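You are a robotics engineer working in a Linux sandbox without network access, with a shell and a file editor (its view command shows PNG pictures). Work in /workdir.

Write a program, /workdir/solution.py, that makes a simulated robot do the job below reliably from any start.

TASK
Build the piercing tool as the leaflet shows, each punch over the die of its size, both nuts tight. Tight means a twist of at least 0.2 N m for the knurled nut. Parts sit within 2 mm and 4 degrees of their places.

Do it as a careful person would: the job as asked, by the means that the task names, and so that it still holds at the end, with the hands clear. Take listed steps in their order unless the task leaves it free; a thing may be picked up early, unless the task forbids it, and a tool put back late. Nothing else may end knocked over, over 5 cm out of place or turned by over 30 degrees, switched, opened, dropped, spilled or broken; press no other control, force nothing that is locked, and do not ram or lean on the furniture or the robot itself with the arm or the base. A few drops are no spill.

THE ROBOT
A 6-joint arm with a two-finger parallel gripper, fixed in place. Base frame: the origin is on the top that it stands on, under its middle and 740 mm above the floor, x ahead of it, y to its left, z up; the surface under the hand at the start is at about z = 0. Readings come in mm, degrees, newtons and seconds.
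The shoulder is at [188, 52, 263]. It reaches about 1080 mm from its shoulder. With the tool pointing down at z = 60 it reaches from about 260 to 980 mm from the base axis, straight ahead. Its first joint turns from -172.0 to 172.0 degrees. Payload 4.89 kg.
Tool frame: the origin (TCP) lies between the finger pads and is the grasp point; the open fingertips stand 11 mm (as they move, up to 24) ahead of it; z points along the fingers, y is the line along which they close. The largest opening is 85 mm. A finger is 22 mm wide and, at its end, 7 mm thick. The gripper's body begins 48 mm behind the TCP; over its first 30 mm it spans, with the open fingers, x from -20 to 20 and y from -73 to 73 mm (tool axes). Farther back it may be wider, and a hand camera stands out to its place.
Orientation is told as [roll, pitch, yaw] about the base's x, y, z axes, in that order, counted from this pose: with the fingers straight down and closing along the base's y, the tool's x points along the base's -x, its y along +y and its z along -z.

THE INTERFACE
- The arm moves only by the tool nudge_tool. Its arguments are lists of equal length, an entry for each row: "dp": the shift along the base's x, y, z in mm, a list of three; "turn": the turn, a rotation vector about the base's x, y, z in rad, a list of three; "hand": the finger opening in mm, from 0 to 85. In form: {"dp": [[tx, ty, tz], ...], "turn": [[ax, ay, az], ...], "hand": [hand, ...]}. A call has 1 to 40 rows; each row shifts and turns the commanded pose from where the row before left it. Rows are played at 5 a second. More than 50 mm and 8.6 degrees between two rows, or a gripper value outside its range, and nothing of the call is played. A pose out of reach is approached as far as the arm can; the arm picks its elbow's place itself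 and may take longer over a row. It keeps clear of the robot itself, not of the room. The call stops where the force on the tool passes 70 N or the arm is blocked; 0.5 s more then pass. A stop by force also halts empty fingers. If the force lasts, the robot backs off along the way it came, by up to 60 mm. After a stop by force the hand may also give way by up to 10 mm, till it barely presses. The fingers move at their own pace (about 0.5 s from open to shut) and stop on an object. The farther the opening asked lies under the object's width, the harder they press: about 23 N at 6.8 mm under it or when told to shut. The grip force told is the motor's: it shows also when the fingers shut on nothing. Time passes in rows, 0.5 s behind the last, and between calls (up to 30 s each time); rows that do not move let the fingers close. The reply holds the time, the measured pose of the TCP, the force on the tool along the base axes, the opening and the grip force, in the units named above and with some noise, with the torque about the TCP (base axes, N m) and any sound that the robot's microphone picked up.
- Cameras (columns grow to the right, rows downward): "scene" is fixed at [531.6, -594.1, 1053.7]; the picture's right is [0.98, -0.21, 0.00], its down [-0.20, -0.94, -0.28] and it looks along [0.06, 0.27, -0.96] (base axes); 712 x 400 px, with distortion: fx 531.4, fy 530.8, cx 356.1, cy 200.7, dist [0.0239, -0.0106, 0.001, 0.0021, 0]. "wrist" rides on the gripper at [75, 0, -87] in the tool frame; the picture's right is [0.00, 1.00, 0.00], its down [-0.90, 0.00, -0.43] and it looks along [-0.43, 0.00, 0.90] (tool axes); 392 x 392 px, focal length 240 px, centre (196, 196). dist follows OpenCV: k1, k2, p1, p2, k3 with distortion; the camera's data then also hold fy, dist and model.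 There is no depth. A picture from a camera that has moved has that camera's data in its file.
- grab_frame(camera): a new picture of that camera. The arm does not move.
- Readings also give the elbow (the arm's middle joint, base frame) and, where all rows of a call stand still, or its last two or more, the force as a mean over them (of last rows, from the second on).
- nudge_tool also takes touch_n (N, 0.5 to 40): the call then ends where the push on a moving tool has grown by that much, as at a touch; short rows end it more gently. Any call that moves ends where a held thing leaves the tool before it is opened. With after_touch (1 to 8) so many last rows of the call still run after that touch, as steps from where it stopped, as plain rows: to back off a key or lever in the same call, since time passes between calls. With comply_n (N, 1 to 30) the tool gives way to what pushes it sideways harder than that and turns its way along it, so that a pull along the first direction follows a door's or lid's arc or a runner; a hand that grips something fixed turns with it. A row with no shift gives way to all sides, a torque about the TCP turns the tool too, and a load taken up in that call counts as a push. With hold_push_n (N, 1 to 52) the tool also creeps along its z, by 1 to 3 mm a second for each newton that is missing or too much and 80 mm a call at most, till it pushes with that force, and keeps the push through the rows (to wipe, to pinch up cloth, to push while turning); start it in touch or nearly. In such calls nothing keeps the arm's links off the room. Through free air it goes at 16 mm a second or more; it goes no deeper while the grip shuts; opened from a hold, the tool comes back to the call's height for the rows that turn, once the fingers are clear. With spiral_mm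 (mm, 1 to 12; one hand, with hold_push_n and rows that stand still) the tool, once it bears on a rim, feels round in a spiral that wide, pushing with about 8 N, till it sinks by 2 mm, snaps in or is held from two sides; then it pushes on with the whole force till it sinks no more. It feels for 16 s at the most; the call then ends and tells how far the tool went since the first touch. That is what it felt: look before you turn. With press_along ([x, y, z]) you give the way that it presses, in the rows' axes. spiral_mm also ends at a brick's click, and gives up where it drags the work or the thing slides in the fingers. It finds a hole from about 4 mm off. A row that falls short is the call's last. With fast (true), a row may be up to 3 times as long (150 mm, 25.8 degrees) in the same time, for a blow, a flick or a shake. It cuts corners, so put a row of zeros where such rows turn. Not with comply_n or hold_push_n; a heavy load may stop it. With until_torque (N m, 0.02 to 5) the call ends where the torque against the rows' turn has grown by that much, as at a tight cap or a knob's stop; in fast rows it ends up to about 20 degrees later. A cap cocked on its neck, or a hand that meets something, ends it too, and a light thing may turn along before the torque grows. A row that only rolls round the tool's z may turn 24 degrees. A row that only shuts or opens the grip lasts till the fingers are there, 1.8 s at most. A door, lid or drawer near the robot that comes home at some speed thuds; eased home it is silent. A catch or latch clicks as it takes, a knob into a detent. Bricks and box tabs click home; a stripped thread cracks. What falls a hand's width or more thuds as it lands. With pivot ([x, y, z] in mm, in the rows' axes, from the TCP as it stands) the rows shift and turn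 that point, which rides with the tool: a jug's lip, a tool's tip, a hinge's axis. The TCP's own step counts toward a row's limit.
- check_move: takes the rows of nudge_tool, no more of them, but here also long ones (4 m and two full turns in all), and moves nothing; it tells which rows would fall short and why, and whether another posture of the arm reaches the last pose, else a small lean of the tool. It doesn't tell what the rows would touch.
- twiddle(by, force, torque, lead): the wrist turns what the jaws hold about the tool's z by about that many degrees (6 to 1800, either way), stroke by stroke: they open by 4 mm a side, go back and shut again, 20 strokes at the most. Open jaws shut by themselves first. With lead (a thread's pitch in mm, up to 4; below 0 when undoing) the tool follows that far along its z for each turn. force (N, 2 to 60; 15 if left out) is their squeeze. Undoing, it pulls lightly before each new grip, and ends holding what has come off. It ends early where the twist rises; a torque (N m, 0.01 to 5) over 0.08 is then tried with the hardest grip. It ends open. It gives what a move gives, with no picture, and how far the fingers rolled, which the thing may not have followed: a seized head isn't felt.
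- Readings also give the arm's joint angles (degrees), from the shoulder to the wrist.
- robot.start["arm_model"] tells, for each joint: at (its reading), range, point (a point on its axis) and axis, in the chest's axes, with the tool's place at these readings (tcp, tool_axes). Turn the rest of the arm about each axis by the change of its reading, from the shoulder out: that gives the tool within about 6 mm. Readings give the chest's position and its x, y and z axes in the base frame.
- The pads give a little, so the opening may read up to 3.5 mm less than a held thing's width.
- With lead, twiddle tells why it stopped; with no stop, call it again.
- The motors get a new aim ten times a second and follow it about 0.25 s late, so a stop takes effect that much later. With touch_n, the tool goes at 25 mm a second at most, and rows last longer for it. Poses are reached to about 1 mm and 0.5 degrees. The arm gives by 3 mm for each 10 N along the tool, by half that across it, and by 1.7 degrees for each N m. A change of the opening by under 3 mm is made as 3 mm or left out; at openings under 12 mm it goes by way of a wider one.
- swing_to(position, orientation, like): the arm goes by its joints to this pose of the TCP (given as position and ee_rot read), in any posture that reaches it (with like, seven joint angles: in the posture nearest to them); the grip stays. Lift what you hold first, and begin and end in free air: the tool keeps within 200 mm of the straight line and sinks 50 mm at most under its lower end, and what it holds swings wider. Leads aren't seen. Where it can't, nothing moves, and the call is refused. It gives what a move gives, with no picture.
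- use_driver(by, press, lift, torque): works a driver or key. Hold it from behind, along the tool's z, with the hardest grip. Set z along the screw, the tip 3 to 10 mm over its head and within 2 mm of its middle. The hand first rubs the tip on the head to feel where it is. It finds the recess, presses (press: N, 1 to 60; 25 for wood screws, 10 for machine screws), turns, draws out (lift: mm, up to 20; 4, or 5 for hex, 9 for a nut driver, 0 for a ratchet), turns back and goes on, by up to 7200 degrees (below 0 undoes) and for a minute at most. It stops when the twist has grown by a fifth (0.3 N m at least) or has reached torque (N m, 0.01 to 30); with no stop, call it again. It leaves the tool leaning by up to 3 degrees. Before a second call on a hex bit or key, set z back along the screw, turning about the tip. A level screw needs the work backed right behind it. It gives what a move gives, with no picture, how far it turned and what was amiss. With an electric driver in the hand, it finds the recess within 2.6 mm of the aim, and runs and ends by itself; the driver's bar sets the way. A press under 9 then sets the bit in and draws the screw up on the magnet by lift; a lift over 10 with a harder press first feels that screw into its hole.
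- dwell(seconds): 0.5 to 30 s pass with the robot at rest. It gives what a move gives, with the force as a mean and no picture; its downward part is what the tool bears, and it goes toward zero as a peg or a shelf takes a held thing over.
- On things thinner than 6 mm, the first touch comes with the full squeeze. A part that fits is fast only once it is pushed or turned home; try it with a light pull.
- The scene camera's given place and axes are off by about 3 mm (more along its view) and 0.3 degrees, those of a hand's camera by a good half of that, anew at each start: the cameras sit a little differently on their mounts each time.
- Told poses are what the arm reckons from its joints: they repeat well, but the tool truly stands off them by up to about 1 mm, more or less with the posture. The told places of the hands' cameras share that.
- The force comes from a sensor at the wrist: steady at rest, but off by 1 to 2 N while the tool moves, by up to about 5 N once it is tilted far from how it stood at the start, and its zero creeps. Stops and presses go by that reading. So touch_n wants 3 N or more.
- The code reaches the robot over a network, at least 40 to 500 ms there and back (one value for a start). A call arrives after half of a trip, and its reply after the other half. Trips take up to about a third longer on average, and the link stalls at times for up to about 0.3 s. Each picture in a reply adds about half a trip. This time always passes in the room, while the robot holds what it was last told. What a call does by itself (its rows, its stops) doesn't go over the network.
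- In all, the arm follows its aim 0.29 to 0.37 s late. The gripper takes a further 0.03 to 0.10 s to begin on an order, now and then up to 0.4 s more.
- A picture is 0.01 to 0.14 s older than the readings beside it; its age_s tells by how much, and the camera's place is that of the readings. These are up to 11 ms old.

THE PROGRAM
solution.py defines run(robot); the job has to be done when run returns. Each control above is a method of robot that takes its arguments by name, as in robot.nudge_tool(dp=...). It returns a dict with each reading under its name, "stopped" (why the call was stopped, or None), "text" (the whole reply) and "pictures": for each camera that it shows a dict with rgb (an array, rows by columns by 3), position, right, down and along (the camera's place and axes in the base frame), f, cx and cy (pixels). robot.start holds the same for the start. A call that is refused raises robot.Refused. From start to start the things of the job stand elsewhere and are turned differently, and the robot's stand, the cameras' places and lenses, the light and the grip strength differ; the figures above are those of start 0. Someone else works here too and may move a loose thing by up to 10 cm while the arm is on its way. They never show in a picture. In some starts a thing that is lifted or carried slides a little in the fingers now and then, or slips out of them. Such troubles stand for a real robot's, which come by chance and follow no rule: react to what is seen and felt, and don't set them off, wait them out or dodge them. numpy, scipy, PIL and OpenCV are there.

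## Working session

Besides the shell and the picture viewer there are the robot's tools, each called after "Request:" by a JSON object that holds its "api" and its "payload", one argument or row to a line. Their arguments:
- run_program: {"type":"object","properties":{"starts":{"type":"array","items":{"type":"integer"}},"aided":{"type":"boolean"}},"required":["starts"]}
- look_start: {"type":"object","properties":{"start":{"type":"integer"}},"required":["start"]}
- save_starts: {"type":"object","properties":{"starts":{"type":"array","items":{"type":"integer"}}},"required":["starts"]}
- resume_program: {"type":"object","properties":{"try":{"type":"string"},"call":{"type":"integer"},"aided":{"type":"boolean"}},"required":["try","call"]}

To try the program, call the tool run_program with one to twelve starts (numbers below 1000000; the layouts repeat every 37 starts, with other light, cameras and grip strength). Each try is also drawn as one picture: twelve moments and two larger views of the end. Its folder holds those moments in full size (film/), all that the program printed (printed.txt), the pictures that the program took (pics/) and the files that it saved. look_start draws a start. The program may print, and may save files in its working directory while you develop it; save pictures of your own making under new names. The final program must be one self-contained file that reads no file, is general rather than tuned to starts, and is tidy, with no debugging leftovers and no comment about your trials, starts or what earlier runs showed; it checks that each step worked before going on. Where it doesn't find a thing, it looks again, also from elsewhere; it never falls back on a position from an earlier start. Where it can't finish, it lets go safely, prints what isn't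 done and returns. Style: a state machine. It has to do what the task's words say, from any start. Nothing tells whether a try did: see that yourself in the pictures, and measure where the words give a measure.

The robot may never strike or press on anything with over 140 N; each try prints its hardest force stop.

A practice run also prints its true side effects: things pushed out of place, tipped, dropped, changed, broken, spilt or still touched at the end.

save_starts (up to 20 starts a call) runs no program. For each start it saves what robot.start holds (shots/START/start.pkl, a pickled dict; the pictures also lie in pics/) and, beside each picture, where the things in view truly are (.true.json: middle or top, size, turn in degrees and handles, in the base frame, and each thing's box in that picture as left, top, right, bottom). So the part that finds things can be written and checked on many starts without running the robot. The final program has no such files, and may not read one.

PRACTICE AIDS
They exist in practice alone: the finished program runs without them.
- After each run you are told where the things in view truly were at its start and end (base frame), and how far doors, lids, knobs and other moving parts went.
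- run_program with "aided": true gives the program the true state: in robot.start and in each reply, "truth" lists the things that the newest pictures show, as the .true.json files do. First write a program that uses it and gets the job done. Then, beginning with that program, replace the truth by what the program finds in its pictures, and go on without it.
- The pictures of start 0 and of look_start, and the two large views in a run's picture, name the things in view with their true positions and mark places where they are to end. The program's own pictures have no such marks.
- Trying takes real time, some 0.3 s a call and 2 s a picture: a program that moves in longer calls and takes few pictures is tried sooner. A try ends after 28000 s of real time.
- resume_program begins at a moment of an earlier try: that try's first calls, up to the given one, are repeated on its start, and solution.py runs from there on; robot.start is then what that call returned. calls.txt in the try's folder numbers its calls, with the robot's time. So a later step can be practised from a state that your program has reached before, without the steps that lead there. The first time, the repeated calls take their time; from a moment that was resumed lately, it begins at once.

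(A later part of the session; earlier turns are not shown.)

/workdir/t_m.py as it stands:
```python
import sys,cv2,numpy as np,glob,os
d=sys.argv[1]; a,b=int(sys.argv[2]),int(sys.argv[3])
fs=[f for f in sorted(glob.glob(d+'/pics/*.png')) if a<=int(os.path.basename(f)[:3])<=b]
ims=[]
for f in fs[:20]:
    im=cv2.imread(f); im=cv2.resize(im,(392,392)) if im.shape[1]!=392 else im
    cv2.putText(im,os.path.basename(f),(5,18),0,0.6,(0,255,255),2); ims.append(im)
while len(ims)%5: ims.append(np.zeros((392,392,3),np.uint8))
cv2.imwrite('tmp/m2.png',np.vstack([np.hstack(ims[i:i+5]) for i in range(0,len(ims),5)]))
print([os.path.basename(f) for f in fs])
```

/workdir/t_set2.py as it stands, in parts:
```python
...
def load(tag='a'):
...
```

View /workdir/tmp/m2.png

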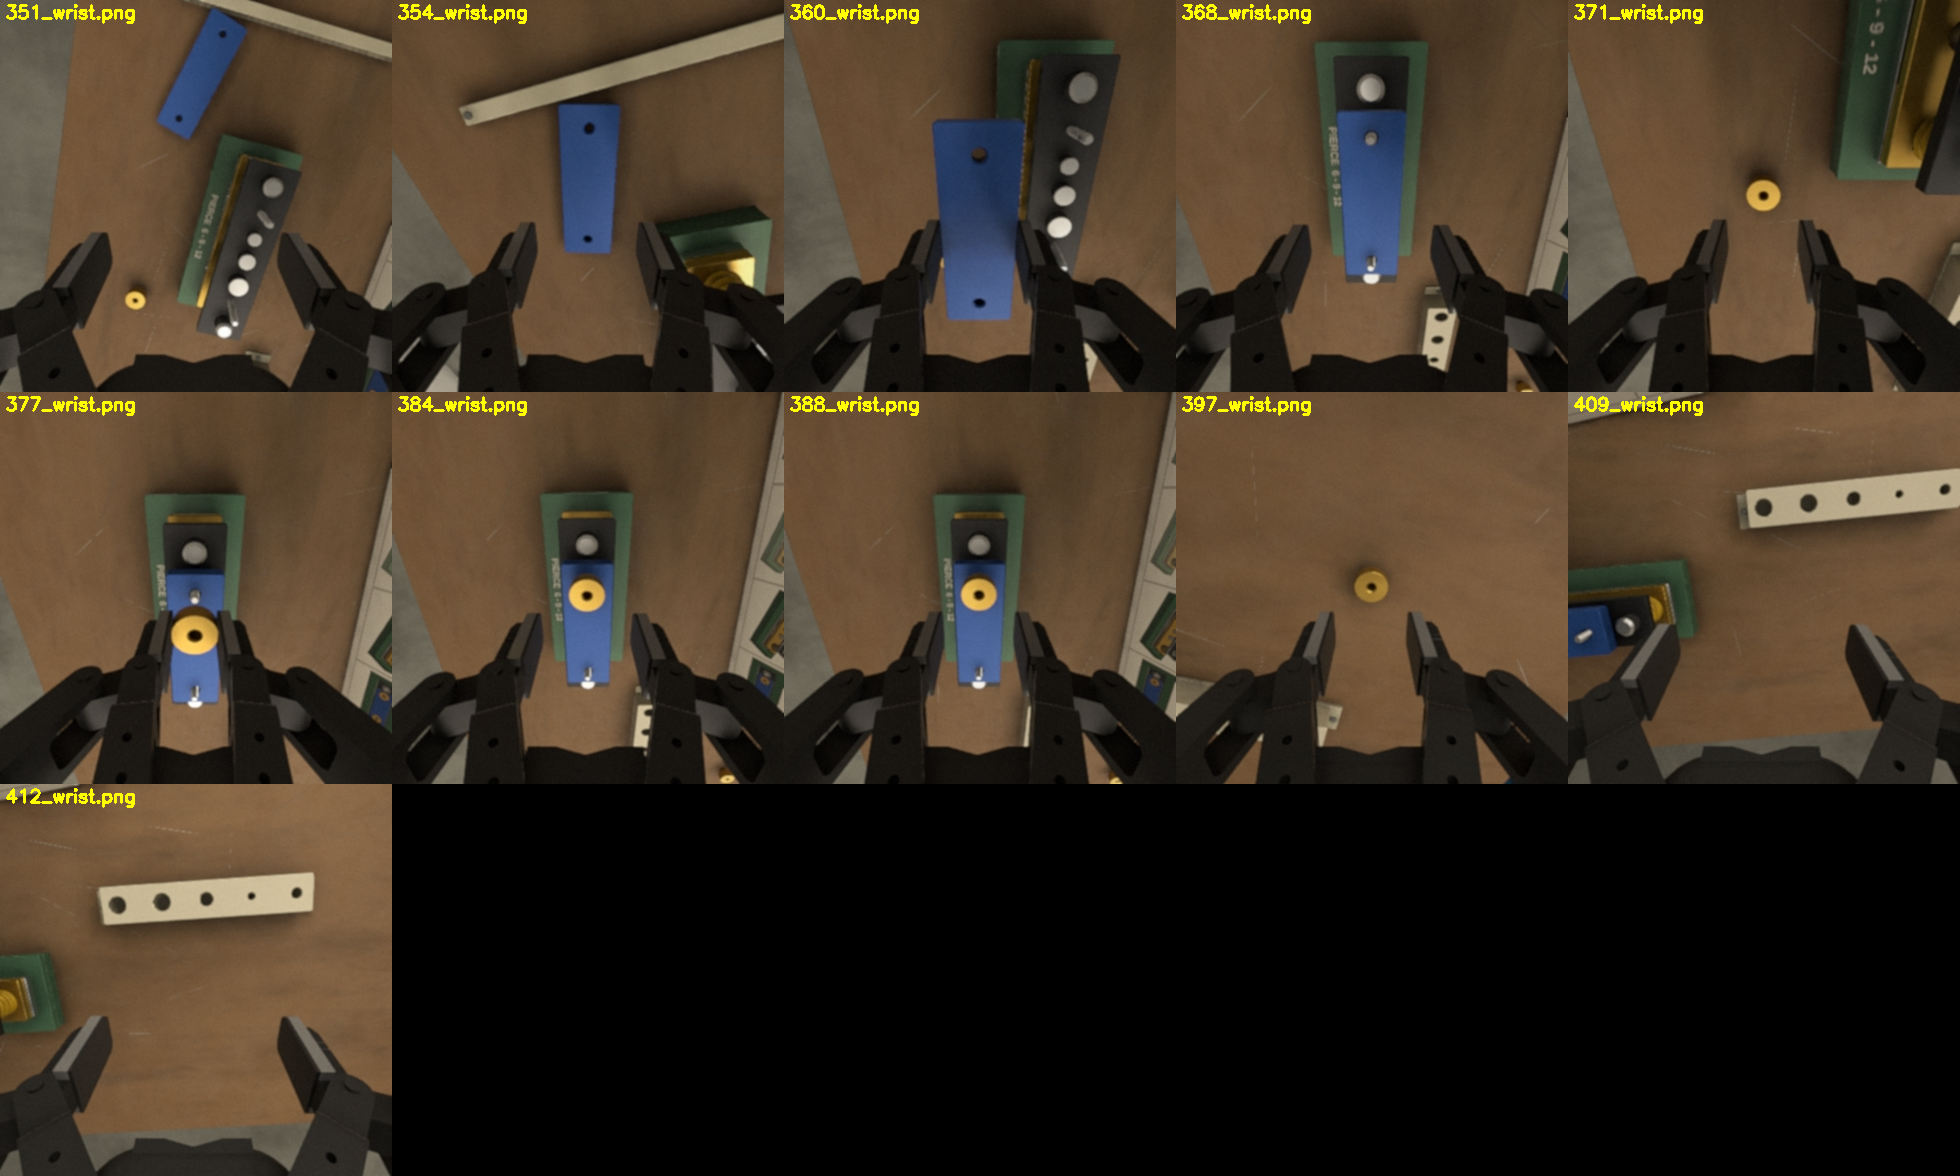

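```bash
cd /workdir && ./py t_m.py runs/060_start205 413 480 >/dev/null; cp tmp/m2.png tmp/m3.png; cat > t_sq2.py <<'E'
print(open('t_sq.py').read())
E
cat t_sq.py; tail -5 runs/060_start207/calls.txt; ls runs/060_start207/pics | grep png | tail -32 | tr '\n' ' '; grep -n "def run" -A32 solution.py | sed -n 1,60p
```

```text
# usage: t_sq.py run_start ... -> the punch plate against the bolster in the squaring pictures
from dev import *; import core as C, sys
np.set_printoptions(precision=2,suppress=True,linewidth=200)
for r in sys.argv[1:]:
    def view(f):
        p=json.load(open(f)); p['rgb']=cv2.imread(f[:-4]+'png')[...,::-1]
        cam=C.frame(np.array([p['right'],p['down'],p['along']],float).T,p['position']); return p,cam@C.inverse(C.CAMERA)
    F=sorted(glob.glob(f'{r}/pics/*wrist.json')); s=int(r.split('start')[1]); o,ex,ey=bolster_truth(s%37); B0=C.frame(np.c_[ex,ey,C.UP],o)
    def dist(f): p,_=view(f); return np.linalg.norm(np.array(p['position'])-C.apply(B0,(0,0,11)))
    cal=[f for f in F[:12] if dist(f)<290][:5]
    V=[C.View(view(f)[0],C.placed(C.hand_solids(85),view(f)[1])) for f in cal]
    B,mount=C.calibrate(V,C.settle(C.BOLSTER,B0,V,(),C.LEVEL,6).pose); print(r,len(cal),'bolster err',(C.inverse(B0)@B)[:3,3],'mount',mount[:3,3])
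    for f in F[-7:]:
        p,tool=view(f)
        if abs(np.linalg.norm(np.array(p['position'])-C.apply(B0,(0,0,75)))-210)>6: continue
        v=C.View(p,C.placed(C.hand_solids(85),tool),mount)
        built=[C.Thing(C.BOLSTER,B)]+[C.Thing(q.shape,B@C.shift(q.x,0,q.z if q.shape is not C.NUT else C.NUT_HOME)) for q in C.SEATS]
        out=[]
        for sh in (C.BOLSTER,C.PUNCH_PLATE,C.BACKING):
            t=next(t for t in built if t.shape is sh); oth=C.solids_of(x for x in built if x is not t)
            t.pose=C.fit(sh,t.pose,[v],C.LEVEL,oth); rel=C.inverse(B0 if sh is C.BOLSTER else built[0].pose)@t.pose
            out.append(f"{sh.name[:7]} {rel[:2,3]} {np.degrees(np.arctan2(rel[1,0],rel[0,0])):.2f} ({C.agreement(sh,t.pose,v,oth)[0]:.2f})")
        print('  ',os.path.basename(f)[:3],' | '.join(out),flush=True)
685 1783.1 s nudge_tool
686 1784.7 s nudge_tool
687 1786.3 s nudge_tool
688 1787.7 s nudge_tool
689 1789.5 s nudge_tool
406_wrist.png 415_wrist.png 421_wrist.png 430_wrist.png 437_wrist.png 446_wrist.png 454_wrist.png 463_wrist.png 469_wrist.png 481_wrist.png 494_wrist.png 506_wrist.png 518_wrist.png 529_wrist.png 541_wrist.png 554_wrist.png 566_wrist.png 578_wrist.png 590_wrist.png 602_wrist.png 615_wrist.png 626_wrist.png 637_wrist.png 648_wrist.png 659_wrist.png 671_wrist.png 682_wrist.png 693_wrist.png 704_wrist.png 716_wrist.png 728_wrist.png 739_wrist.png 1546:    def run(self):
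1547-        """Whatever cuts a state short, be it a setback or a refused call, leads to recovery and a new try."""
1548-        state = self.find_bolster
1549-        while state and self.setbacks < PATIENCE:
1550-            try:
1551-                state = state()
1552-            except Exception as trouble:
1553-                print(f"{state.__name__}: {trouble}")
1554-                self.setbacks += 1
1555-                state = self.recover
1556-        if state:
1557-            self.give_up()
1558-
1559-    def begin(self, state):
1560-        """Go on to a new step, to which later setbacks return."""
1561-        self.resume, self.setbacks = state, 0
1562-        return state
1563-
1564-    # What the states share
1565-
1566-    @property
1567-    def bolster(self):
1568-        return self.bench.built[0]
1569-
1570-    @property
1571-    def leaflet(self):
1572-        return self.bench.fixtures[0]
1573-
1574-    @property
1575-    def seat(self):
1576-        return SEATS[len(self.bench.built) - 1]
1577-
1578-    @property
--
1991:    def run_down(self):
1992-        """Screw the nut nearly home; tightened alone, it would tip the backing plate."""
1993-        nut = self.bench.built[-1]
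1994-        self.screw(nut, (nut.pose[2, 3] - self.bolster.pose[2, 3] - NUT_HOME - 0.7) / THREAD_PITCH * 360, TWISTS[0])
1995-        self.slack_nuts = [thing for thing in self.bench.built if thing.shape is NUT] * 2
1996-        return self.next_part
1997-
1998-    def tighten(self):
1999-        """Tighten the nuts by turns, twice each; where the fingers slip, ask for a twist that they can show."""
2000-        nut = self.slack_nuts[-1]
2001-        twist = self.screw(nut, 720, TWISTS[min(self.setbacks, len(TWISTS) - 1)])
2002-        if twist < TWISTS[-1] or nut.pose[2, 3] - self.bolster.pose[2, 3] > NUT_HOME + 3:
2003-            raise Setback("the nut is not tight yet")
2004-        self.slack_nuts.pop()
2005-        return self.begin(self.tighten if self.slack_nuts else self.square)
2006-
2007-    def square(self):
2008-        """Tightening twists the upper plates on the pillars; move them back till they are seen to be in line."""
2009-        arm, bench = self.arm, self.bench
2010-        plate, backing = (thing for thing in bench.built if thing.shape in (PUNCH_PLATE, BACKING))
2011-        view = self.look_at(plate.middle, 210 + 10 * (self.setbacks % 4))
2012-        if not view:
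2013-            raise Setback("there is no clear way to look at the tool")
2014-        for thing in (self.bolster, plate, backing):
2015-            thing.pose = fit(thing.shape, thing.pose, [view], LEVEL, bench.solids(thing))
2016-        true, ends = self.bolster.pose @ shift(z=PLATE_Z), np.outer(PILLAR_X, (1, 0, 0))
```

View /workdir/tmp/m3.png

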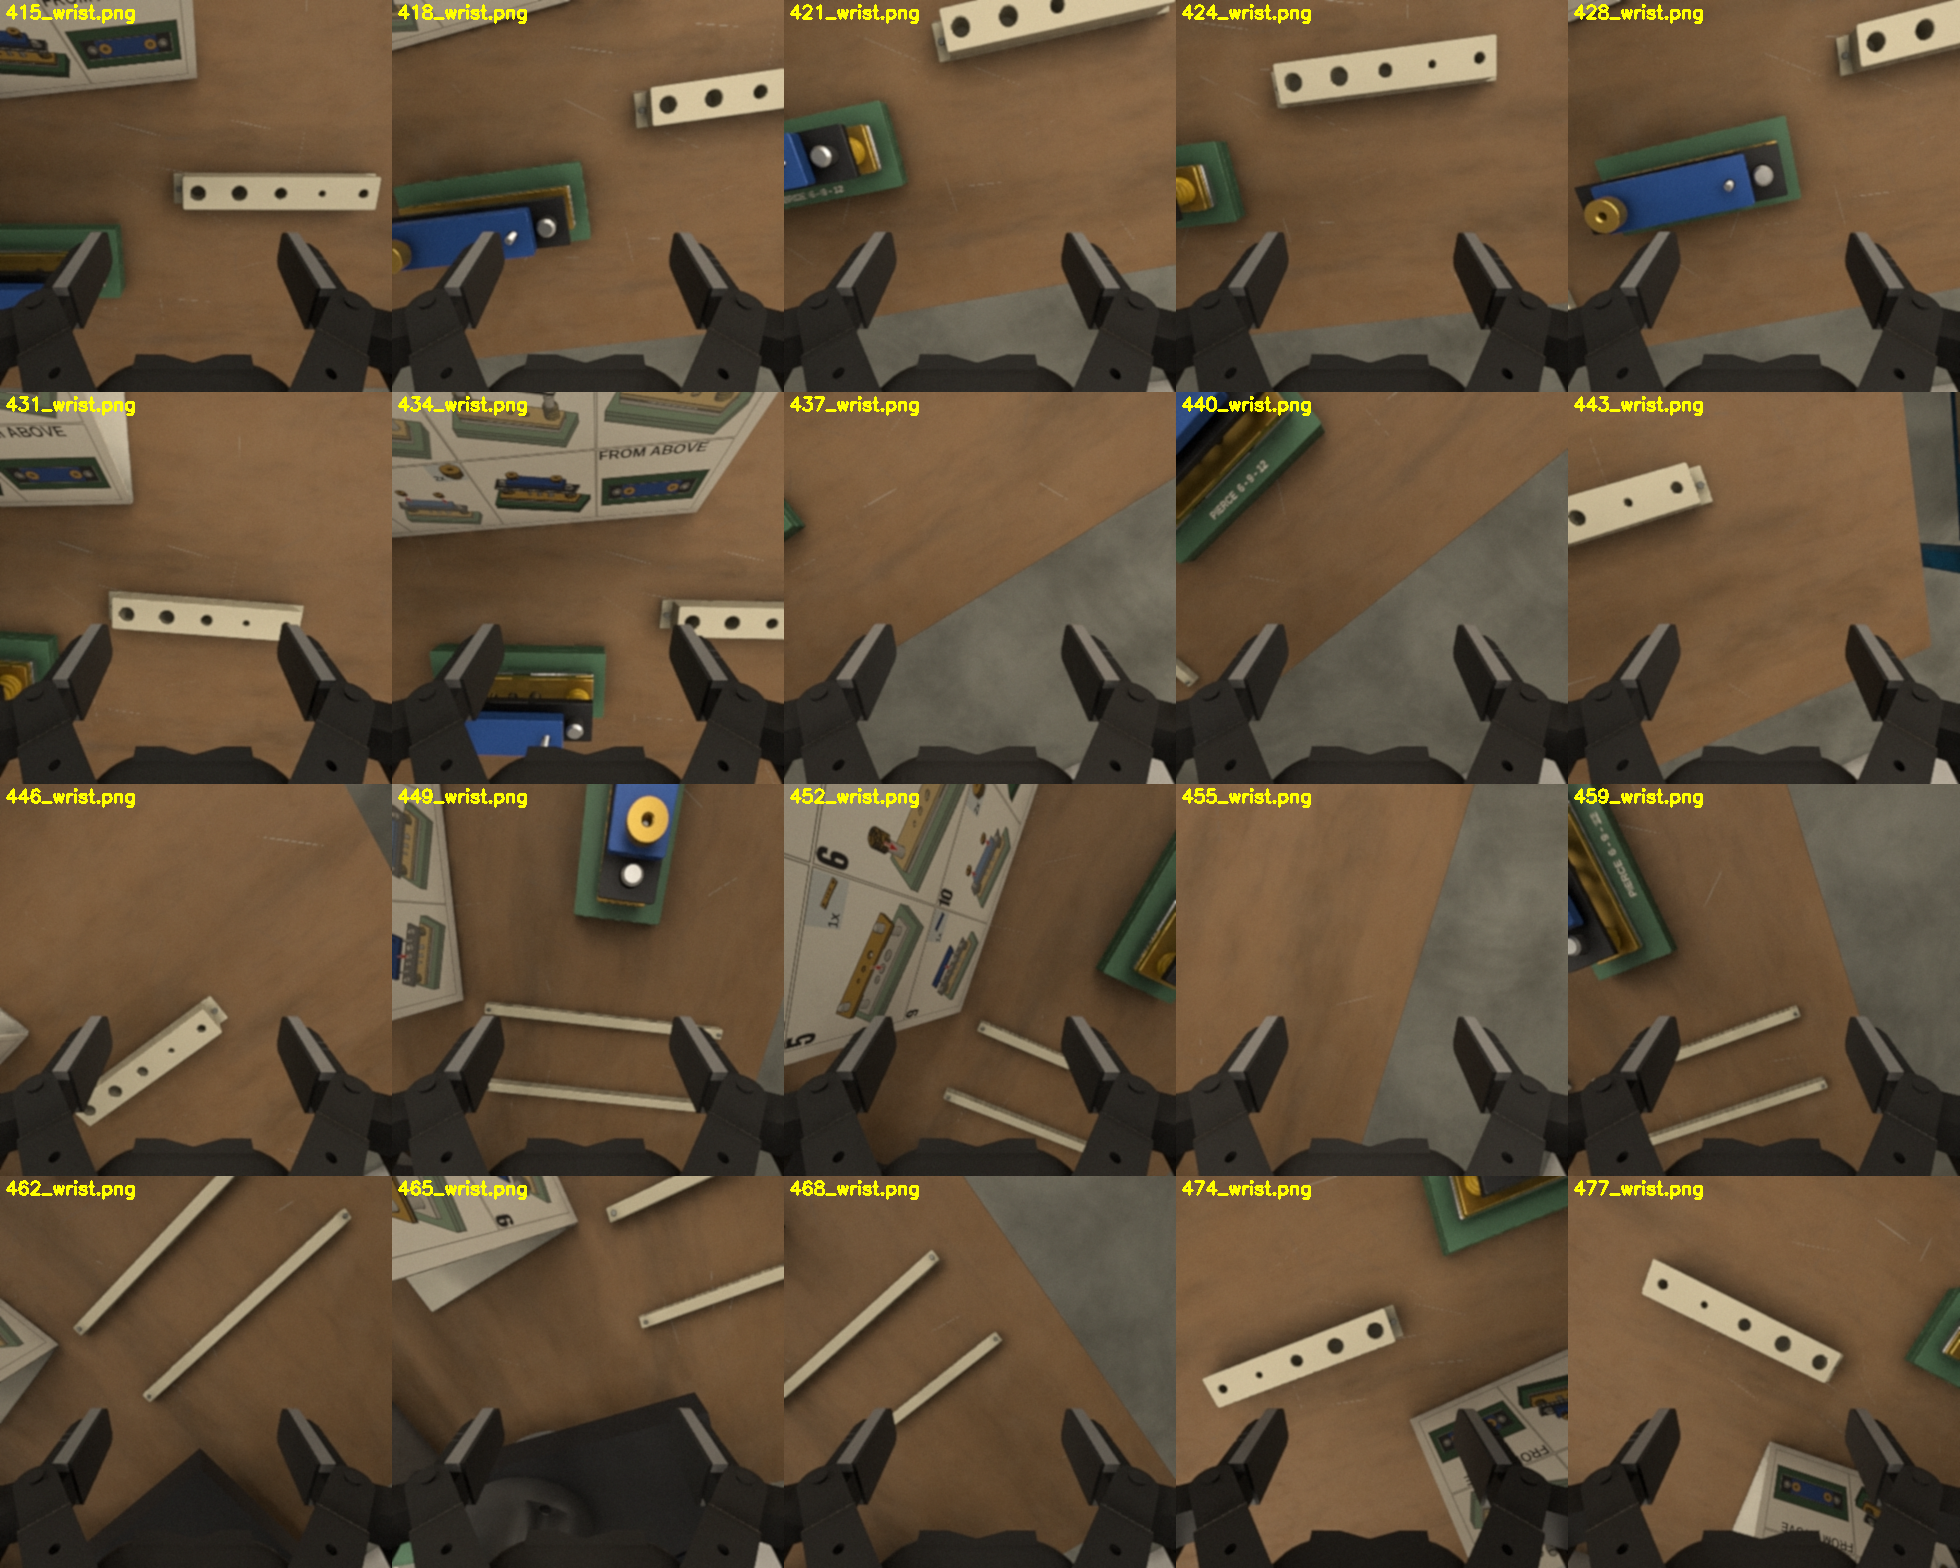

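```bash
cd /workdir && sed -e 's/F\[-7:\]/F[-24:]/' -e 's/-210)>6/-225)>24/' t_sq.py > t_sq2.py && (timeout 200 ./py t_sq2.py runs/060_start207 & timeout 200 ./py t_sq.py runs/060_start{197,199,200,202,203,204,206,208,209,210} > tmp/sq060.txt; wait); cat tmp/sq060.txt
```

```text
runs/060_start207 5 bolster err [-0.44  0.46  0.05] mount [-0.82 -0.73  0.24]
   469 bolster [-0.14  0.5 ] -0.33 (0.87) | punch p [-0.   -0.04] 0.03 (0.80) | backing [-0.05  0.34] 0.08 (0.78)
   481 bolster [-0.22  0.56] -0.32 (0.84) | punch p [1.57 0.06] -0.26 (0.79) | backing [1.43 0.42] -0.33 (0.75)
   494 bolster [-0.21  0.52] -0.35 (0.85) | punch p [ 1.6  -0.02] -0.06 (0.70) | backing [1.73 0.26] -0.04 (0.70)
   506 bolster [-0.18  0.5 ] -0.32 (0.86) | punch p [ 1.7  -0.15] -0.11 (0.62) | backing [1.6 0.3] -0.14 (0.78)
   518 bolster [0.13 0.49] -0.34 (0.88) | punch p [ 1.5  -0.22] 0.09 (0.61) | backing [ 1.52 -0.11] 0.03 (0.77)
   529 bolster [0.09 0.63] -0.31 (0.87) | punch p [ 1.41 -0.28] -0.22 (0.61) | backing [1.46 0.07] -0.14 (0.83)
   541 bolster [-0.    0.69] -0.31 (0.85) | punch p [ 1.33 -0.35] -0.06 (0.64) | backing [ 1.33 -0.03] -0.05 (0.76)
   554 bolster [-0.05  0.29] -0.34 (0.86) | punch p [1.52 0.08] -0.14 (0.63) | backing [1.47 0.28] -0.11 (0.74)
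   566 bolster [-0.01  0.6 ] -0.34 (0.87) | punch p [ 1.39 -0.22] -0.11 (0.72) | backing [1.61 0.12] -0.00 (0.74)
   578 bolster [0.21 0.29] -0.35 (0.85) | punch p [ 1.63 -0.01] -0.10 (0.63) | backing [1.54 0.24] -0.09 (0.72)
   590 bolster [0.37 0.25] -0.36 (0.86) | punch p [1.46 0.16] 0.14 (0.71) | backing [ 1.51 -0.07] 0.02 (0.72)
   602 bolster [0.32 0.4 ] -0.34 (0.87) | punch p [ 1.57 -0.08] 0.02 (0.60) | backing [ 1.56 -0.1 ] 0.09 (0.75)
   615 bolster [0.14 0.36] -0.36 (0.87) | punch p [ 1.15 -0.07] -0.11 (0.64) | backing [1.41 0.01] -0.02 (0.71)
   626 bolster [0.25 0.48] -0.32 (0.86) | punch p [ 0.44 -0.42] -0.08 (0.54) | backing [ 0.4  -0.06] 0.04 (0.82)
   637 bolster [0.22 0.35] -0.31 (0.84) | punch p [-1.35  0.08] 0.04 (0.65) | backing [-1.44  0.2 ] 0.03 (0.73)
   648 bolster [-0.03  0.29] -0.32 (0.87) | punch p [-1.29  0.15] -0.03 (0.63) | backing [-1.38  0.18] 0.01 (0.73)
   659 bolster [0.17 0.32] -0.33 (0.86) | punch p [-1.69 -0.06] 0.02 (0.68) | backing [-1.47  0.11] -0.05 (0.75)
   671 bolster [0.18 0.33] -0.31 (0.86) | punch p [-0.43  0.18] 0.01 (0.66) | backing [-0.49 -0.19] 0.14 (0.79)
   682 bolster [0.05 0.23] -0.30 (0.86) | punch p [-1.31  0.37] -0.05 (0.66) | backing [-1.32  0.43] -0.00 (0.76)
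   693 bolster [0.31 0.36] -0.33 (0.86) | punch p [-0.92 -0.07] -0.11 (0.63) | backing [-1.07 -0.31] -0.11 (0.74)
   704 bolster [0.35 0.19] -0.31 (0.88) | punch p [-1.28  0.07] -0.08 (0.71) | backing [-1.05  0.02] -0.14 (0.72)
   716 bolster [0.32 0.23] -0.31 (0.85) | punch p [-1.24  0.12] 0.06 (0.71) | backing [-1.41 -0.15] 0.04 (0.74)
   728 bolster [0.24 0.31] -0.31 (0.86) | punch p [-1.31 -0.04] -0.09 (0.66) | backing [-1.41 -0.05] 0.15 (0.74)
   739 bolster [0.2  0.39] -0.33 (0.86) | punch p [-0.58  0.16] 0.03 (0.70) | backing [-0.66  0.55] -0.03 (0.72)
runs/060_start197 5 bolster err [ 0.56 -0.38  0.01] mount [ 0.19 -1.44 -0.77]
   430 bolster [ 0.41 -0.57] -0.02 (0.90) | punch p [ 0.31 -1.66] -0.67 (0.56) | backing [-0.33 -0.05] -1.17 (0.83)
   445 bolster [ 0.79 -0.3 ] -0.09 (0.91) | punch p [0.68 0.17] -0.94 (0.67) | backing [ 0.31 -0.14] -1.21 (0.94)
runs/060_start199 5 bolster err [ 0.5   0.42 -0.06] mount [-0.3  -1.12 -4.7 ]
   397 bolster [0.5  0.32] -0.12 (0.90) | punch p [-0.11  0.52] 0.36 (0.56) | backing [-0.72  0.61] -1.04 (0.75)
   403 bolster [0.53 0.86] -0.24 (0.80) | punch p [-0.29 -0.74] -0.68 (0.77) | backing [0.11 0.08] -0.40 (0.64)
   416 bolster [0.8  0.44] -0.06 (0.92) | punch p [-0.    0.26] -1.47 (0.71) | backing [-0.37  0.82] -1.83 (0.93)
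runs/060_start200 5 bolster err [0.6  0.36 0.03] mount [-1.78  1.06  2.54]
   417 bolster [0.39 0.54] -0.03 (0.93) | punch p [-0.34  0.67] -0.77 (0.56) | backing [-0.92  1.18] -1.97 (0.77)
   423 bolster [0.4  0.35] 0.03 (0.93) | punch p [-0.23  0.38] -2.12 (0.76) | backing [-0.45  0.85] -2.24 (0.92)
   469 bolster [0.7  0.49] 0.07 (0.92) | punch p [-0.11 -0.8 ] -0.35 (0.79) | backing [-0.44  0.08] -0.39 (0.88)
runs/060_start202 5 bolster err [-1.41  1.24 -0.03] mount [-0.15 -1.12 -1.3 ]
   400 bolster [-1.76  2.76] -0.43 (0.78) | punch p [-0.52 -1.99] -0.61 (0.75) | backing [-0.14 -0.93] 0.29 (0.70)
   407 bolster [-1.47  1.43] -0.09 (0.88) | punch p [-0.58  0.68] -0.60 (0.53) | backing [-0.56  0.31] -1.18 (0.73)
   413 bolster [-1.41  1.18] -0.04 (0.90) | punch p [-0.18  0.32] -2.05 (0.77) | backing [-0.34  0.73] -2.41 (0.88)
runs/060_start203 5 bolster err [0.59 0.15 0.08] mount [ 0.1  -0.04  5.44]
   425 bolster [0.57 0.05] -0.11 (0.95) | punch p [-0.36  0.91] -1.00 (0.85) | backing [-0.07  1.34] -0.94 (0.92)
runs/060_start204 5 bolster err [0.75 0.15 0.05] mount [0.25 1.02 0.67]
   403 bolster [0.7  0.59] 0.10 (0.90) | punch p [-0.43  0.47] 0.15 (0.53) | backing [-0.37  0.21] -0.11 (0.73)
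   409 bolster [0.89 0.63] 0.18 (0.82) | punch p [-0.04 -0.09] -0.15 (0.46) | backing [ 0.78 -0.04] -0.43 (0.65)
   416 bolster [0.64 0.65] 0.05 (0.89) | punch p [-0.43 -0.14] -0.98 (0.49) | backing [-0.16  0.03] -1.79 (0.76)
   422 bolster [0.71 0.11] 0.18 (0.91) | punch p [-0.8   0.26] -1.26 (0.72) | backing [-0.49  0.61] -1.11 (0.87)
runs/060_start206 5 bolster err [-0.06  0.84 -0.03] mount [2.29 1.57 0.53]
   425 bolster [-0.14  0.39] 0.18 (0.92) | punch p [-0.55 -0.67] -0.66 (0.76) | backing [-1.14  1.12] -0.81 (0.75)
   459 bolster [0.19 0.78] 0.01 (0.92) | punch p [-0.41  0.79] -1.01 (0.79) | backing [-1.03  1.02] -1.21 (0.86)
runs/060_start208 5 bolster err [ 0.22 -0.42  0.06] mount [1.03 0.62 1.85]
   475 bolster [ 0.21 -0.46] -0.07 (0.91) | punch p [0.09 0.8 ] -1.09 (0.83) | backing [-0.52  1.24] -1.19 (0.83)
runs/060_start209 5 bolster err [ 0.09 -0.32 -0.04] mount [ 0.84  0.13 -1.14]
   430 bolster [-0.11 -0.12] -0.01 (0.87) | punch p [-0.21  0.22] -0.47 (0.50) | backing [-0.2   0.27] -1.18 (0.71)
   459 bolster [ 0.29 -0.35] 0.02 (0.89) | punch p [-0.18 -1.03] -1.30 (0.46) | backing [0.14 0.57] -2.10 (0.83)
runs/060_start210 5 bolster err [ 0.88  0.03 -0.07] mount [-1.5   1.77  0.29]
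   422 bolster [0.74 0.31] -0.16 (0.87) | punch p [0.23 0.27] 0.33 (0.75) | backing [0.22 1.08] 0.84 (0.56)
   444 bolster [0.84 0.5 ] -0.25 (0.90) | punch p [-0.03  0.28] 0.74 (0.71) | backing [ 0.35 -1.02] 1.61 (0.64)
   451 bolster [ 0.74 -0.17] -0.10 (0.90) | punch p [-0.08  0.43] -0.97 (0.56) | backing [-0.25  0.34] -1.47 (0.79)
   457 bolster [ 0.68 -0.12] 0.04 (0.92) | punch p [-0.28  0.18] -1.82 (0.65) | backing [-0.33  0.37] -1.46 (0.92)
```

```bash
cd /workdir && grep -n "^def fit" -A48 solution.py | head -90; grep -n "^PATIENCE\|^TWISTS\|^LEVEL\|^PLATE_Z\|^PILLAR_X" solution.py; grep -n "def look_at" -A28 solution.py
```

```text
649:def fit(shape, pose, views, slack, others=(), basis=None, reaches=(3, 3, 2, 2, 1.5)):
650-    """Refine a pose on the pictures' edges.
651-
652-    The slack tells how far it is expected to be off, along (mm) and about
653-    (degrees) the axes of the basis frame, which is the part's own if not given.
654-    """
655-    basis = pose if basis is None else basis
656-    stiffness = np.diag(1 / np.r_[slack[:3], np.radians(slack[3:])] ** 2)
657-    total, relative = np.zeros(6), inverse(basis) @ pose
658-    for reach in reaches:
659-        rows = [edge_equations(shape, pose, view, reach, basis, others) for view in views]
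660-        slopes, offsets = np.vstack([r[0] for r in rows]), np.concatenate([r[1] for r in rows])
661-        step = np.linalg.solve(slopes.T @ slopes + stiffness, slopes.T @ offsets - stiffness @ total)
662-        total += step
663-        basis = basis @ twist(step)
664-        pose = basis @ relative
665-    return frame(Rotation.from_matrix(pose[:3, :3]).as_matrix(), pose[:3, 3])
666-
667-
668-def calibrate(views, pose):
669-    """From several views of the bolster: its pose, and the hand camera's place on its mount."""
670-    mount, total = np.eye(4), np.zeros(12)
671-    slack = np.r_[20, 20, 0.5, np.radians([0.1, 0.1, 5]), 2, 2, 4, np.radians([0.3, 0.3, 0.3])]
672-    stiffness = np.diag(1 / slack ** 2)
673-    for reach in (5, 4, 3, 3, 2, 2, 1.5, 1.5):
674-        slopes, offsets = [], []
675-        for view in views:
676-            of_part, offset = edge_equations(BOLSTER, pose, view, reach, pose)
677-            of_camera = edge_equations(BOLSTER, pose, view, reach, view.camera)[0]
678-            slopes.append(np.c_[of_part, -of_camera])
679-            offsets.append(offset)
680-        slopes, offsets = np.vstack(slopes), np.concatenate(offsets)
681-        step = np.linalg.solve(slopes.T @ slopes + stiffness, slopes.T @ offsets - stiffness @ total)
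682-        total += step
683-        pose, mount = pose @ twist(step[:6]), mount @ twist(step[6:])
684-        for view in views:
685-            view.camera = view.told @ mount
686-    return pose, mount
687-
688-
689-# ---------------------------------------------------------------- what is where
690-
691-@dataclass(eq=False)
692-class Thing:
693-    """A shape at a pose, with how well the pictures bear that out."""
694-
695-    shape: object
696-    pose: np.ndarray
697-    score: float = 0.0
296:PILLAR_X = (-72.0, 72.0)
339:PLATE_Z = 70.7
721:LEVEL = (6, 6, 0.05, 0.02, 0.02, 5)
1521:TWISTS = (0.3, 0.26, 0.23, 0.23, 0.21)
1524:PATIENCE = 24
1598:    def look_at(self, target, distance, floor=TRAVEL_GAP, roll=None):
1599-        """A picture of the target, taken with the empty hand above the floor; None if out of reach."""
1600-        arm, obstacles = self.arm, self.bench.solids()
1601-        arm.hand = OPEN
1602-        poses = vantages(np.array(target, float), distance, arm.roll if roll is None else roll)
1603-        poses = [pose for pose in poses[room(poses, OPEN, obstacles) > 14] if underside(pose, OPEN) > floor]
1604-        return None if arm.travel(poses[:8], obstacles) is None else arm.look()
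1605-
1606-    def refit_host(self, view, others=()):
1607-        """Take the host's place from the view, which shares the arm's small errors of the moment."""
1608-        others = [*self.bench.solids(self.host), *others]
1609-        seen = located(self.host, [view], SEATED, others)
1610-        if agreement(seen.shape, seen.pose, view, others)[0] > FOUND:
1611-            self.host.pose = seen.pose
1612-
1613-    def sitting(self, place, view):
1614-        """The part that is due, if the view shows it in that place."""
1615-        seen = located(Thing(self.seat.shape, place), [view], SEATED, self.bench.solids())
1616-        need = SITS if self.felt_home else SURE - 0.1 * isinstance(seen.shape, Coil)
1617-        return seen if seen.score > need and apart(seen.pose, place) < 2.5 else None
1618-
1619-    def give_over(self, part):
1620-        """The part could not be had where it seemed to be."""
1621-        self.bench.forget(part)
1622-        if not self.spots:
1623-            self.last_seen[part.shape] = part.middle
1624-
1625-    def hover_over(self, tools, height):
1626-        """Take the empty hand over the first of the tool poses that can be reached; tell which."""
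```

```bash
cd /workdir && ./py t_m.py runs/060_start207 560 745 >/dev/null; ./py - <<'E'
import json,glob,numpy as np
np.set_printoptions(precision=2,suppress=True)
for f in sorted(glob.glob('runs/060_start207/pics/*wrist.json'))[-26:]:
    p=json.load(open(f)); print(f[-14:-11],np.array(p['position'])-(550,-280,75),np.array(p['along']),np.array(p['right']))
E
grep -n twiddle runs/060_start207/calls.txt | tail -4; sed -n '/^def vantages/,/^def /p' solution.py; cat src/zz_sq.py src/zz_resume.py
```

```text
454 [-109.4   41.8  189.5] [ 0.37 -0.22 -0.9 ] [0.51 0.86 0.  ]
463 [-82.6  65.4 189.1] [ 0.21 -0.38 -0.9 ] [ 0.87  0.49 -0.  ]
469 [ -0.3   0.3 209.9] [ 0.17 -0.17 -0.97] [0.7  0.71 0.  ]
481 [  4.    0.7 220.7] [ 0.24  0.   -0.97] [-0.01  1.   -0.  ]
494 [  6.7   0.8 230.5] [ 0.24  0.   -0.97] [-0.02  1.    0.  ]
506 [  6.8   1.7 240.7] [ 0.24 -0.   -0.97] [-0.01  1.   -0.01]
518 [  7.8  -0.1 211.1] [ 0.24  0.01 -0.97] [-0.01  1.    0.  ]
529 [  6.    0.  220.5] [ 0.24  0.01 -0.97] [-0.02  1.    0.  ]
541 [  5.9   1.4 230.6] [ 0.24 -0.   -0.97] [-0.01  1.   -0.  ]
554 [  6.1   0.5 240.3] [ 0.24  0.   -0.97] [-0.01  1.    0.  ]
566 [  7.6   0.6 209.8] [ 0.25  0.01 -0.97] [-0.01  1.    0.  ]
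578 [  8.4   0.7 220.9] [ 0.24  0.01 -0.97] [-0.01  1.    0.  ]
590 [  6.5   0.6 229.7] [ 0.25  0.   -0.97] [-0.01  1.    0.  ]
602 [  8.1   1.2 239.8] [ 0.25  0.   -0.97] [-0.01  1.    0.  ]
615 [  8.9   0.5 209.6] [ 0.25  0.   -0.97] [-0.02  1.    0.  ]
626 [  8.5   0.6 220.3] [ 0.24  0.   -0.97] [-0.01  1.    0.  ]
637 [  8.    1.1 230.3] [ 0.24  0.   -0.97] [-0.01  1.   -0.  ]
648 [  6.7   0.7 239.8] [ 0.24  0.06 -0.97] [-0.27  0.96 -0.01]
659 [  7.5   0.8 210. ] [ 0.25  0.   -0.97] [-0.01  1.   -0.  ]
671 [  8.7   0.1 220.5] [ 0.24  0.01 -0.97] [-0.01  1.    0.  ]
682 [  7.1   0.6 230.1] [ 0.24  0.   -0.97] [-0.01  1.   -0.  ]
693 [  8.1   0.8 240.2] [ 0.24  0.   -0.97] [-0.01  1.   -0.  ]
704 [  8.    0.5 209.8] [ 0.25  0.01 -0.97] [-0.01  1.    0.  ]
716 [  8.1   0.4 220.5] [ 0.24  0.   -0.97] [-0.01  1.   -0.  ]
728 [  6.9   1.1 230. ] [ 0.24  0.   -0.97] [-0.01  1.   -0.  ]
739 [  9.2   0.9 240.6] [ 0.24  0.   -0.97] [-0.01  1.    0.  ]
396:396 1255.2 s twiddle
397:397 1289.1 s twiddle
403:403 1357.2 s twiddle
411:411 1393.5 s twiddle
def vantages(target, distance, roll):
    """Tool poses that show the target amid the hand camera's clear field, best first."""
    x, y, _ = target - SHOULDER
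    towards = shift(*target) @ turn("z", np.degrees(np.arctan2(y, x)))
    behind = TOOL_DOWN @ shift(z=-distance) @ turn("x", -14) @ inverse(CAMERA)
    ways = [(lean, spin) for lean in (0, 12, -12, 24, -24, 36, -36, 48) for spin in ALL_ROUND]
    poses = np.array([towards @ turn("y", -lean) @ turn("z", spin) @ behind for lean, spin in ways])
    cost = np.abs(np.array(ways)[:, 0]) / 12 + np.abs(posture(poses)[0][:, 5] - roll) / 40
    return poses[np.argsort(cost)]


# ---------------------------------------------------------------- moving

class Setback(Exception):
    """A step did not work out; the job decides what to try next."""


class Arm:
    """The robot's controls, in terms of poses."""

    def __init__(self, robot):
        self.robot, self.reading = robot, robot.start
        self.hand = OPEN
        self.mount = np.eye(4)

    @property
    def pose(self):
        axes = Rotation.from_euler("xyz", self.reading["ee_rot"], degrees=True).as_matrix()
        return frame(axes @ TOOL_DOWN[:3, :3], self.reading["position"])

    @property
    def opening(self):
        return self.reading["opening"]

    @property
    def roll(self):
        return self.reading["joint angles"][-1]

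    def rows(self, poses):
        """The shifts and turns that lead from here through the poses."""
        steps = list(zip([self.pose, *poses], poses))
        return ([(b[:3, 3] - a[:3, 3]).tolist() for a, b in steps],
                [Rotation.from_matrix(b[:3, :3] @ a[:3, :3].T).as_rotvec().tolist() for a, b in steps])

    def play(self, shifts, turns=None, rest=0, **options):
        """Play rows and then so many still ones; tell why the robot stopped, if it did."""
        still = [[0.0, 0.0, 0.0]]
        turns = still * len(shifts) if turns is None else turns
        shifts = [[float(v) for v in row] for row in shifts] + still * rest
        turns = [[float(v) for v in row] for row in turns] + still * rest
        for first in range(0, len(shifts), 40):
            some = slice(first, first + 40)
            self.reading = self.robot.nudge_tool(
                dp=shifts[some], turn=turns[some], hand=[float(self.hand)] * len(shifts[some]), **options)
            if self.reading["stopped"]:
                return self.reading["stopped"]
        return None

    def follow(self, poses, rest=1, **options):
        return self.play(*self.rows(poses), rest=rest, **options)

    def can_follow(self, poses):
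        poses = poses[::-(len(poses) // 40 + 1)][::-1]
        shifts, turns = self.rows(poses)
        answer = self.robot.check_move(dp=shifts, turn=turns, hand=[float(self.hand)] * len(shifts))
        return "would fall short" not in answer["text"]

    def travel(self, goals, obstacles, load=(), beyond=None):
        """Go to the first goal with a clear way to it and a pose in reach beyond; tell which, or None."""
        opening = max(self.hand, self.opening)
        out = way_out(self.pose, opening, obstacles, load)
        for index, goal in enumerate(goals):
            for slant in (0, 1, 2):
                path = route([self.pose, *out][-1], goal, opening, obstacles, load, slant)
                if path is None:
                    break
                if self.can_follow(out + path + ([] if beyond is None else [beyond[index]])):
                    self.go(out + path)
                    return index
        return None

    def go(self, path, **options):
        stopped = self.follow(path, **options)
        if not stopped and 1.5 < apart(self.pose, path[-1]) < 15:
            stopped = self.follow(straight(self.pose, path[-1]), **options)
        if stopped or apart(self.pose, path[-1]) > 4:
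            raise Setback(stopped or "the arm fell short")

    def set_hand(self, opening, rest=3):
        self.hand = float(np.clip(opening, 0, OPEN))
        return self.play([], rest=rest)

    def twiddle(self, degrees, lead, torque):
        """Turn what is between the fingers; tell how far they rolled, and the twist that they came up against."""
        self.reading = self.robot.twiddle(by=float(degrees), force=SQUEEZE, lead=lead, torque=torque)
        self.hand, stopped = self.opening, self.reading["stopped"] or ""
        short_of = re.search(r"at about ([\d.]+) N m", stopped)
        if stopped and not short_of and "torque" not in stopped:
            raise Setback(stopped)
        return self.reading["fingers rolled"], float(short_of[1]) if short_of else torque if stopped else 0.0

    def look(self, camera="wrist"):
        picture = self.robot.grab_frame(camera=camera)["pictures"][camera]
        hand = placed(hand_solids(self.opening), self.pose)
        if camera == "wrist":
            return View({**picture, "position": (self.pose @ CAMERA)[:3, 3]}, hand, self.mount)
        balls = np.vstack([posture(self.pose)[2][0], *(
            np.r_[apply(self.pose, ball[:3]), ball[3]] for ball in hand_balls(self.opening) if ball[3] > 15)])
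        return View(picture, hand + STAND + [Solid.rod(r, z - r, z + r, x, y) for x, y, z, r in balls])


# ---------------------------------------------------------------- grips

LEANS = (0, 10, -10, 20, -20, 30, -30, 38, -38, 45, -45, 55, -55, 90, -90)
WIDE, NARROW = 14.0, 8.0
DRAW = 30.0
EASY_REACH = 770.0
LEAFLET_RANGE = (-150.0, 330.0)     # how far to either side of the bolster the leaflet may be put


@dataclass
class Grip:
    """Where the tool takes a part, how that then lies in its frame, and whether it can be seated so."""

    tool: np.ndarray
    held: np.ndarray
    opening: float
    direct: bool
    cost: float


def grip_frame(width, hold, lean=0, depth=np.inf):

# test harness: makes the squaring go on for some rounds
IN_LINE = (0.25, 1.4)
_square = Job.square
def square(self):
    nxt = _square(self)
    tap = self.arm.robot
    tap.say('  ALLOW', round(float(self.allowance), 2), [(t['name'][:9], t['centre'][:2], t['yaw']) for t in (tap.log[-1]['truth'] or []) if t['name'] in ('punch plate', 'backing plate', 'tool bolster')])
    return nxt
Job.square = square
def _ti(self):
    return self.begin(self.square)
_ti.__name__ = 'tighten'; Job.tighten = _ti
square.__name__ = 'square'

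import json
def restore(robot):
    cfg = min(json.load(open('/workdir/tmp/resume.json')), key=lambda c: np.linalg.norm(np.subtract(c['pos'], robot.start['position'])))
    e = [e for e in pickle.load(open(f"/workdir/runs/{cfg['run']}/log.pkl", 'rb')) if e['n'] <= cfg['n']][-1]
    SH = {s.name: s for s in PLATES + TURNED + [BOLSTER, HOLDER, RAILS, LEAFLET, UNKNOWN]}
    T = lambda t: t and Thing(SH[t[0]], t[1], t[2])
    tap = Tap(robot); tap.n = cfg['n']; tap.start = tap.last = robot.start if 'position' in robot.start else e['state']
    job = tap.job = Job(tap); b = job.bench
    b.loose, b.built, b.fixtures = ([T(t) for t in e[k]] for k in ('loose', 'built', 'fixtures'))
    job.arm.mount, job.held, job.place = e['mount'], T(e['held']), e['place']
    class Fake:
        def __init__(s, x): s.start, s.x = x['state'], x
        def grab_frame(s, camera): return {'pictures': {camera: s.x['pic']}}
    V = []
    for x in pickle.load(open(f"/workdir/runs/{cfg['run']}/log.pkl", 'rb')):
        if x['tag'] in ('calibrate', 'survey'): a = Arm(Fake(x)); a.mount = e['mount']; V.append(a.look().silhouette())
    if V: b.fixtures[0] = settle(LEAFLET, b.fixtures[0].pose, V, (), LEVEL, 12)
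    job.arm.hand = job.held.shape.width - 12 if job.held else job.arm.opening
    job.resume = job.approach if len(b.built) <= 16 else job.tighten; b.sought = job.seat.shape if len(b.built) <= 16 else None; job.slack_nuts = [t for t in b.built if t.shape is NUT] * 2
    if cfg.get('at'): job.last_seen[job.seat.shape] = np.array(cfg['at'], float)
    if cfg.get('parts'):
        goal = len(b.built) + cfg['parts']; nxt = job.next_part
        def next_part(): return None if len(b.built) >= goal else nxt()
        job.next_part = next_part
    return tap, job, cfg
def finish_dev(tap):
    pickle.dump(tap.log, open('log.pkl', 'wb')); pickle.dump(tap.moves, open('moves.pkl', 'wb'))
def run(robot):
    tap, job, cfg = restore(robot)
    job.find_bolster = getattr(job, cfg['state'])
    try: job.run()
    except Exception: traceback.print_exc(); tap.say(traceback.format_exc())
    finish_dev(tap)
```

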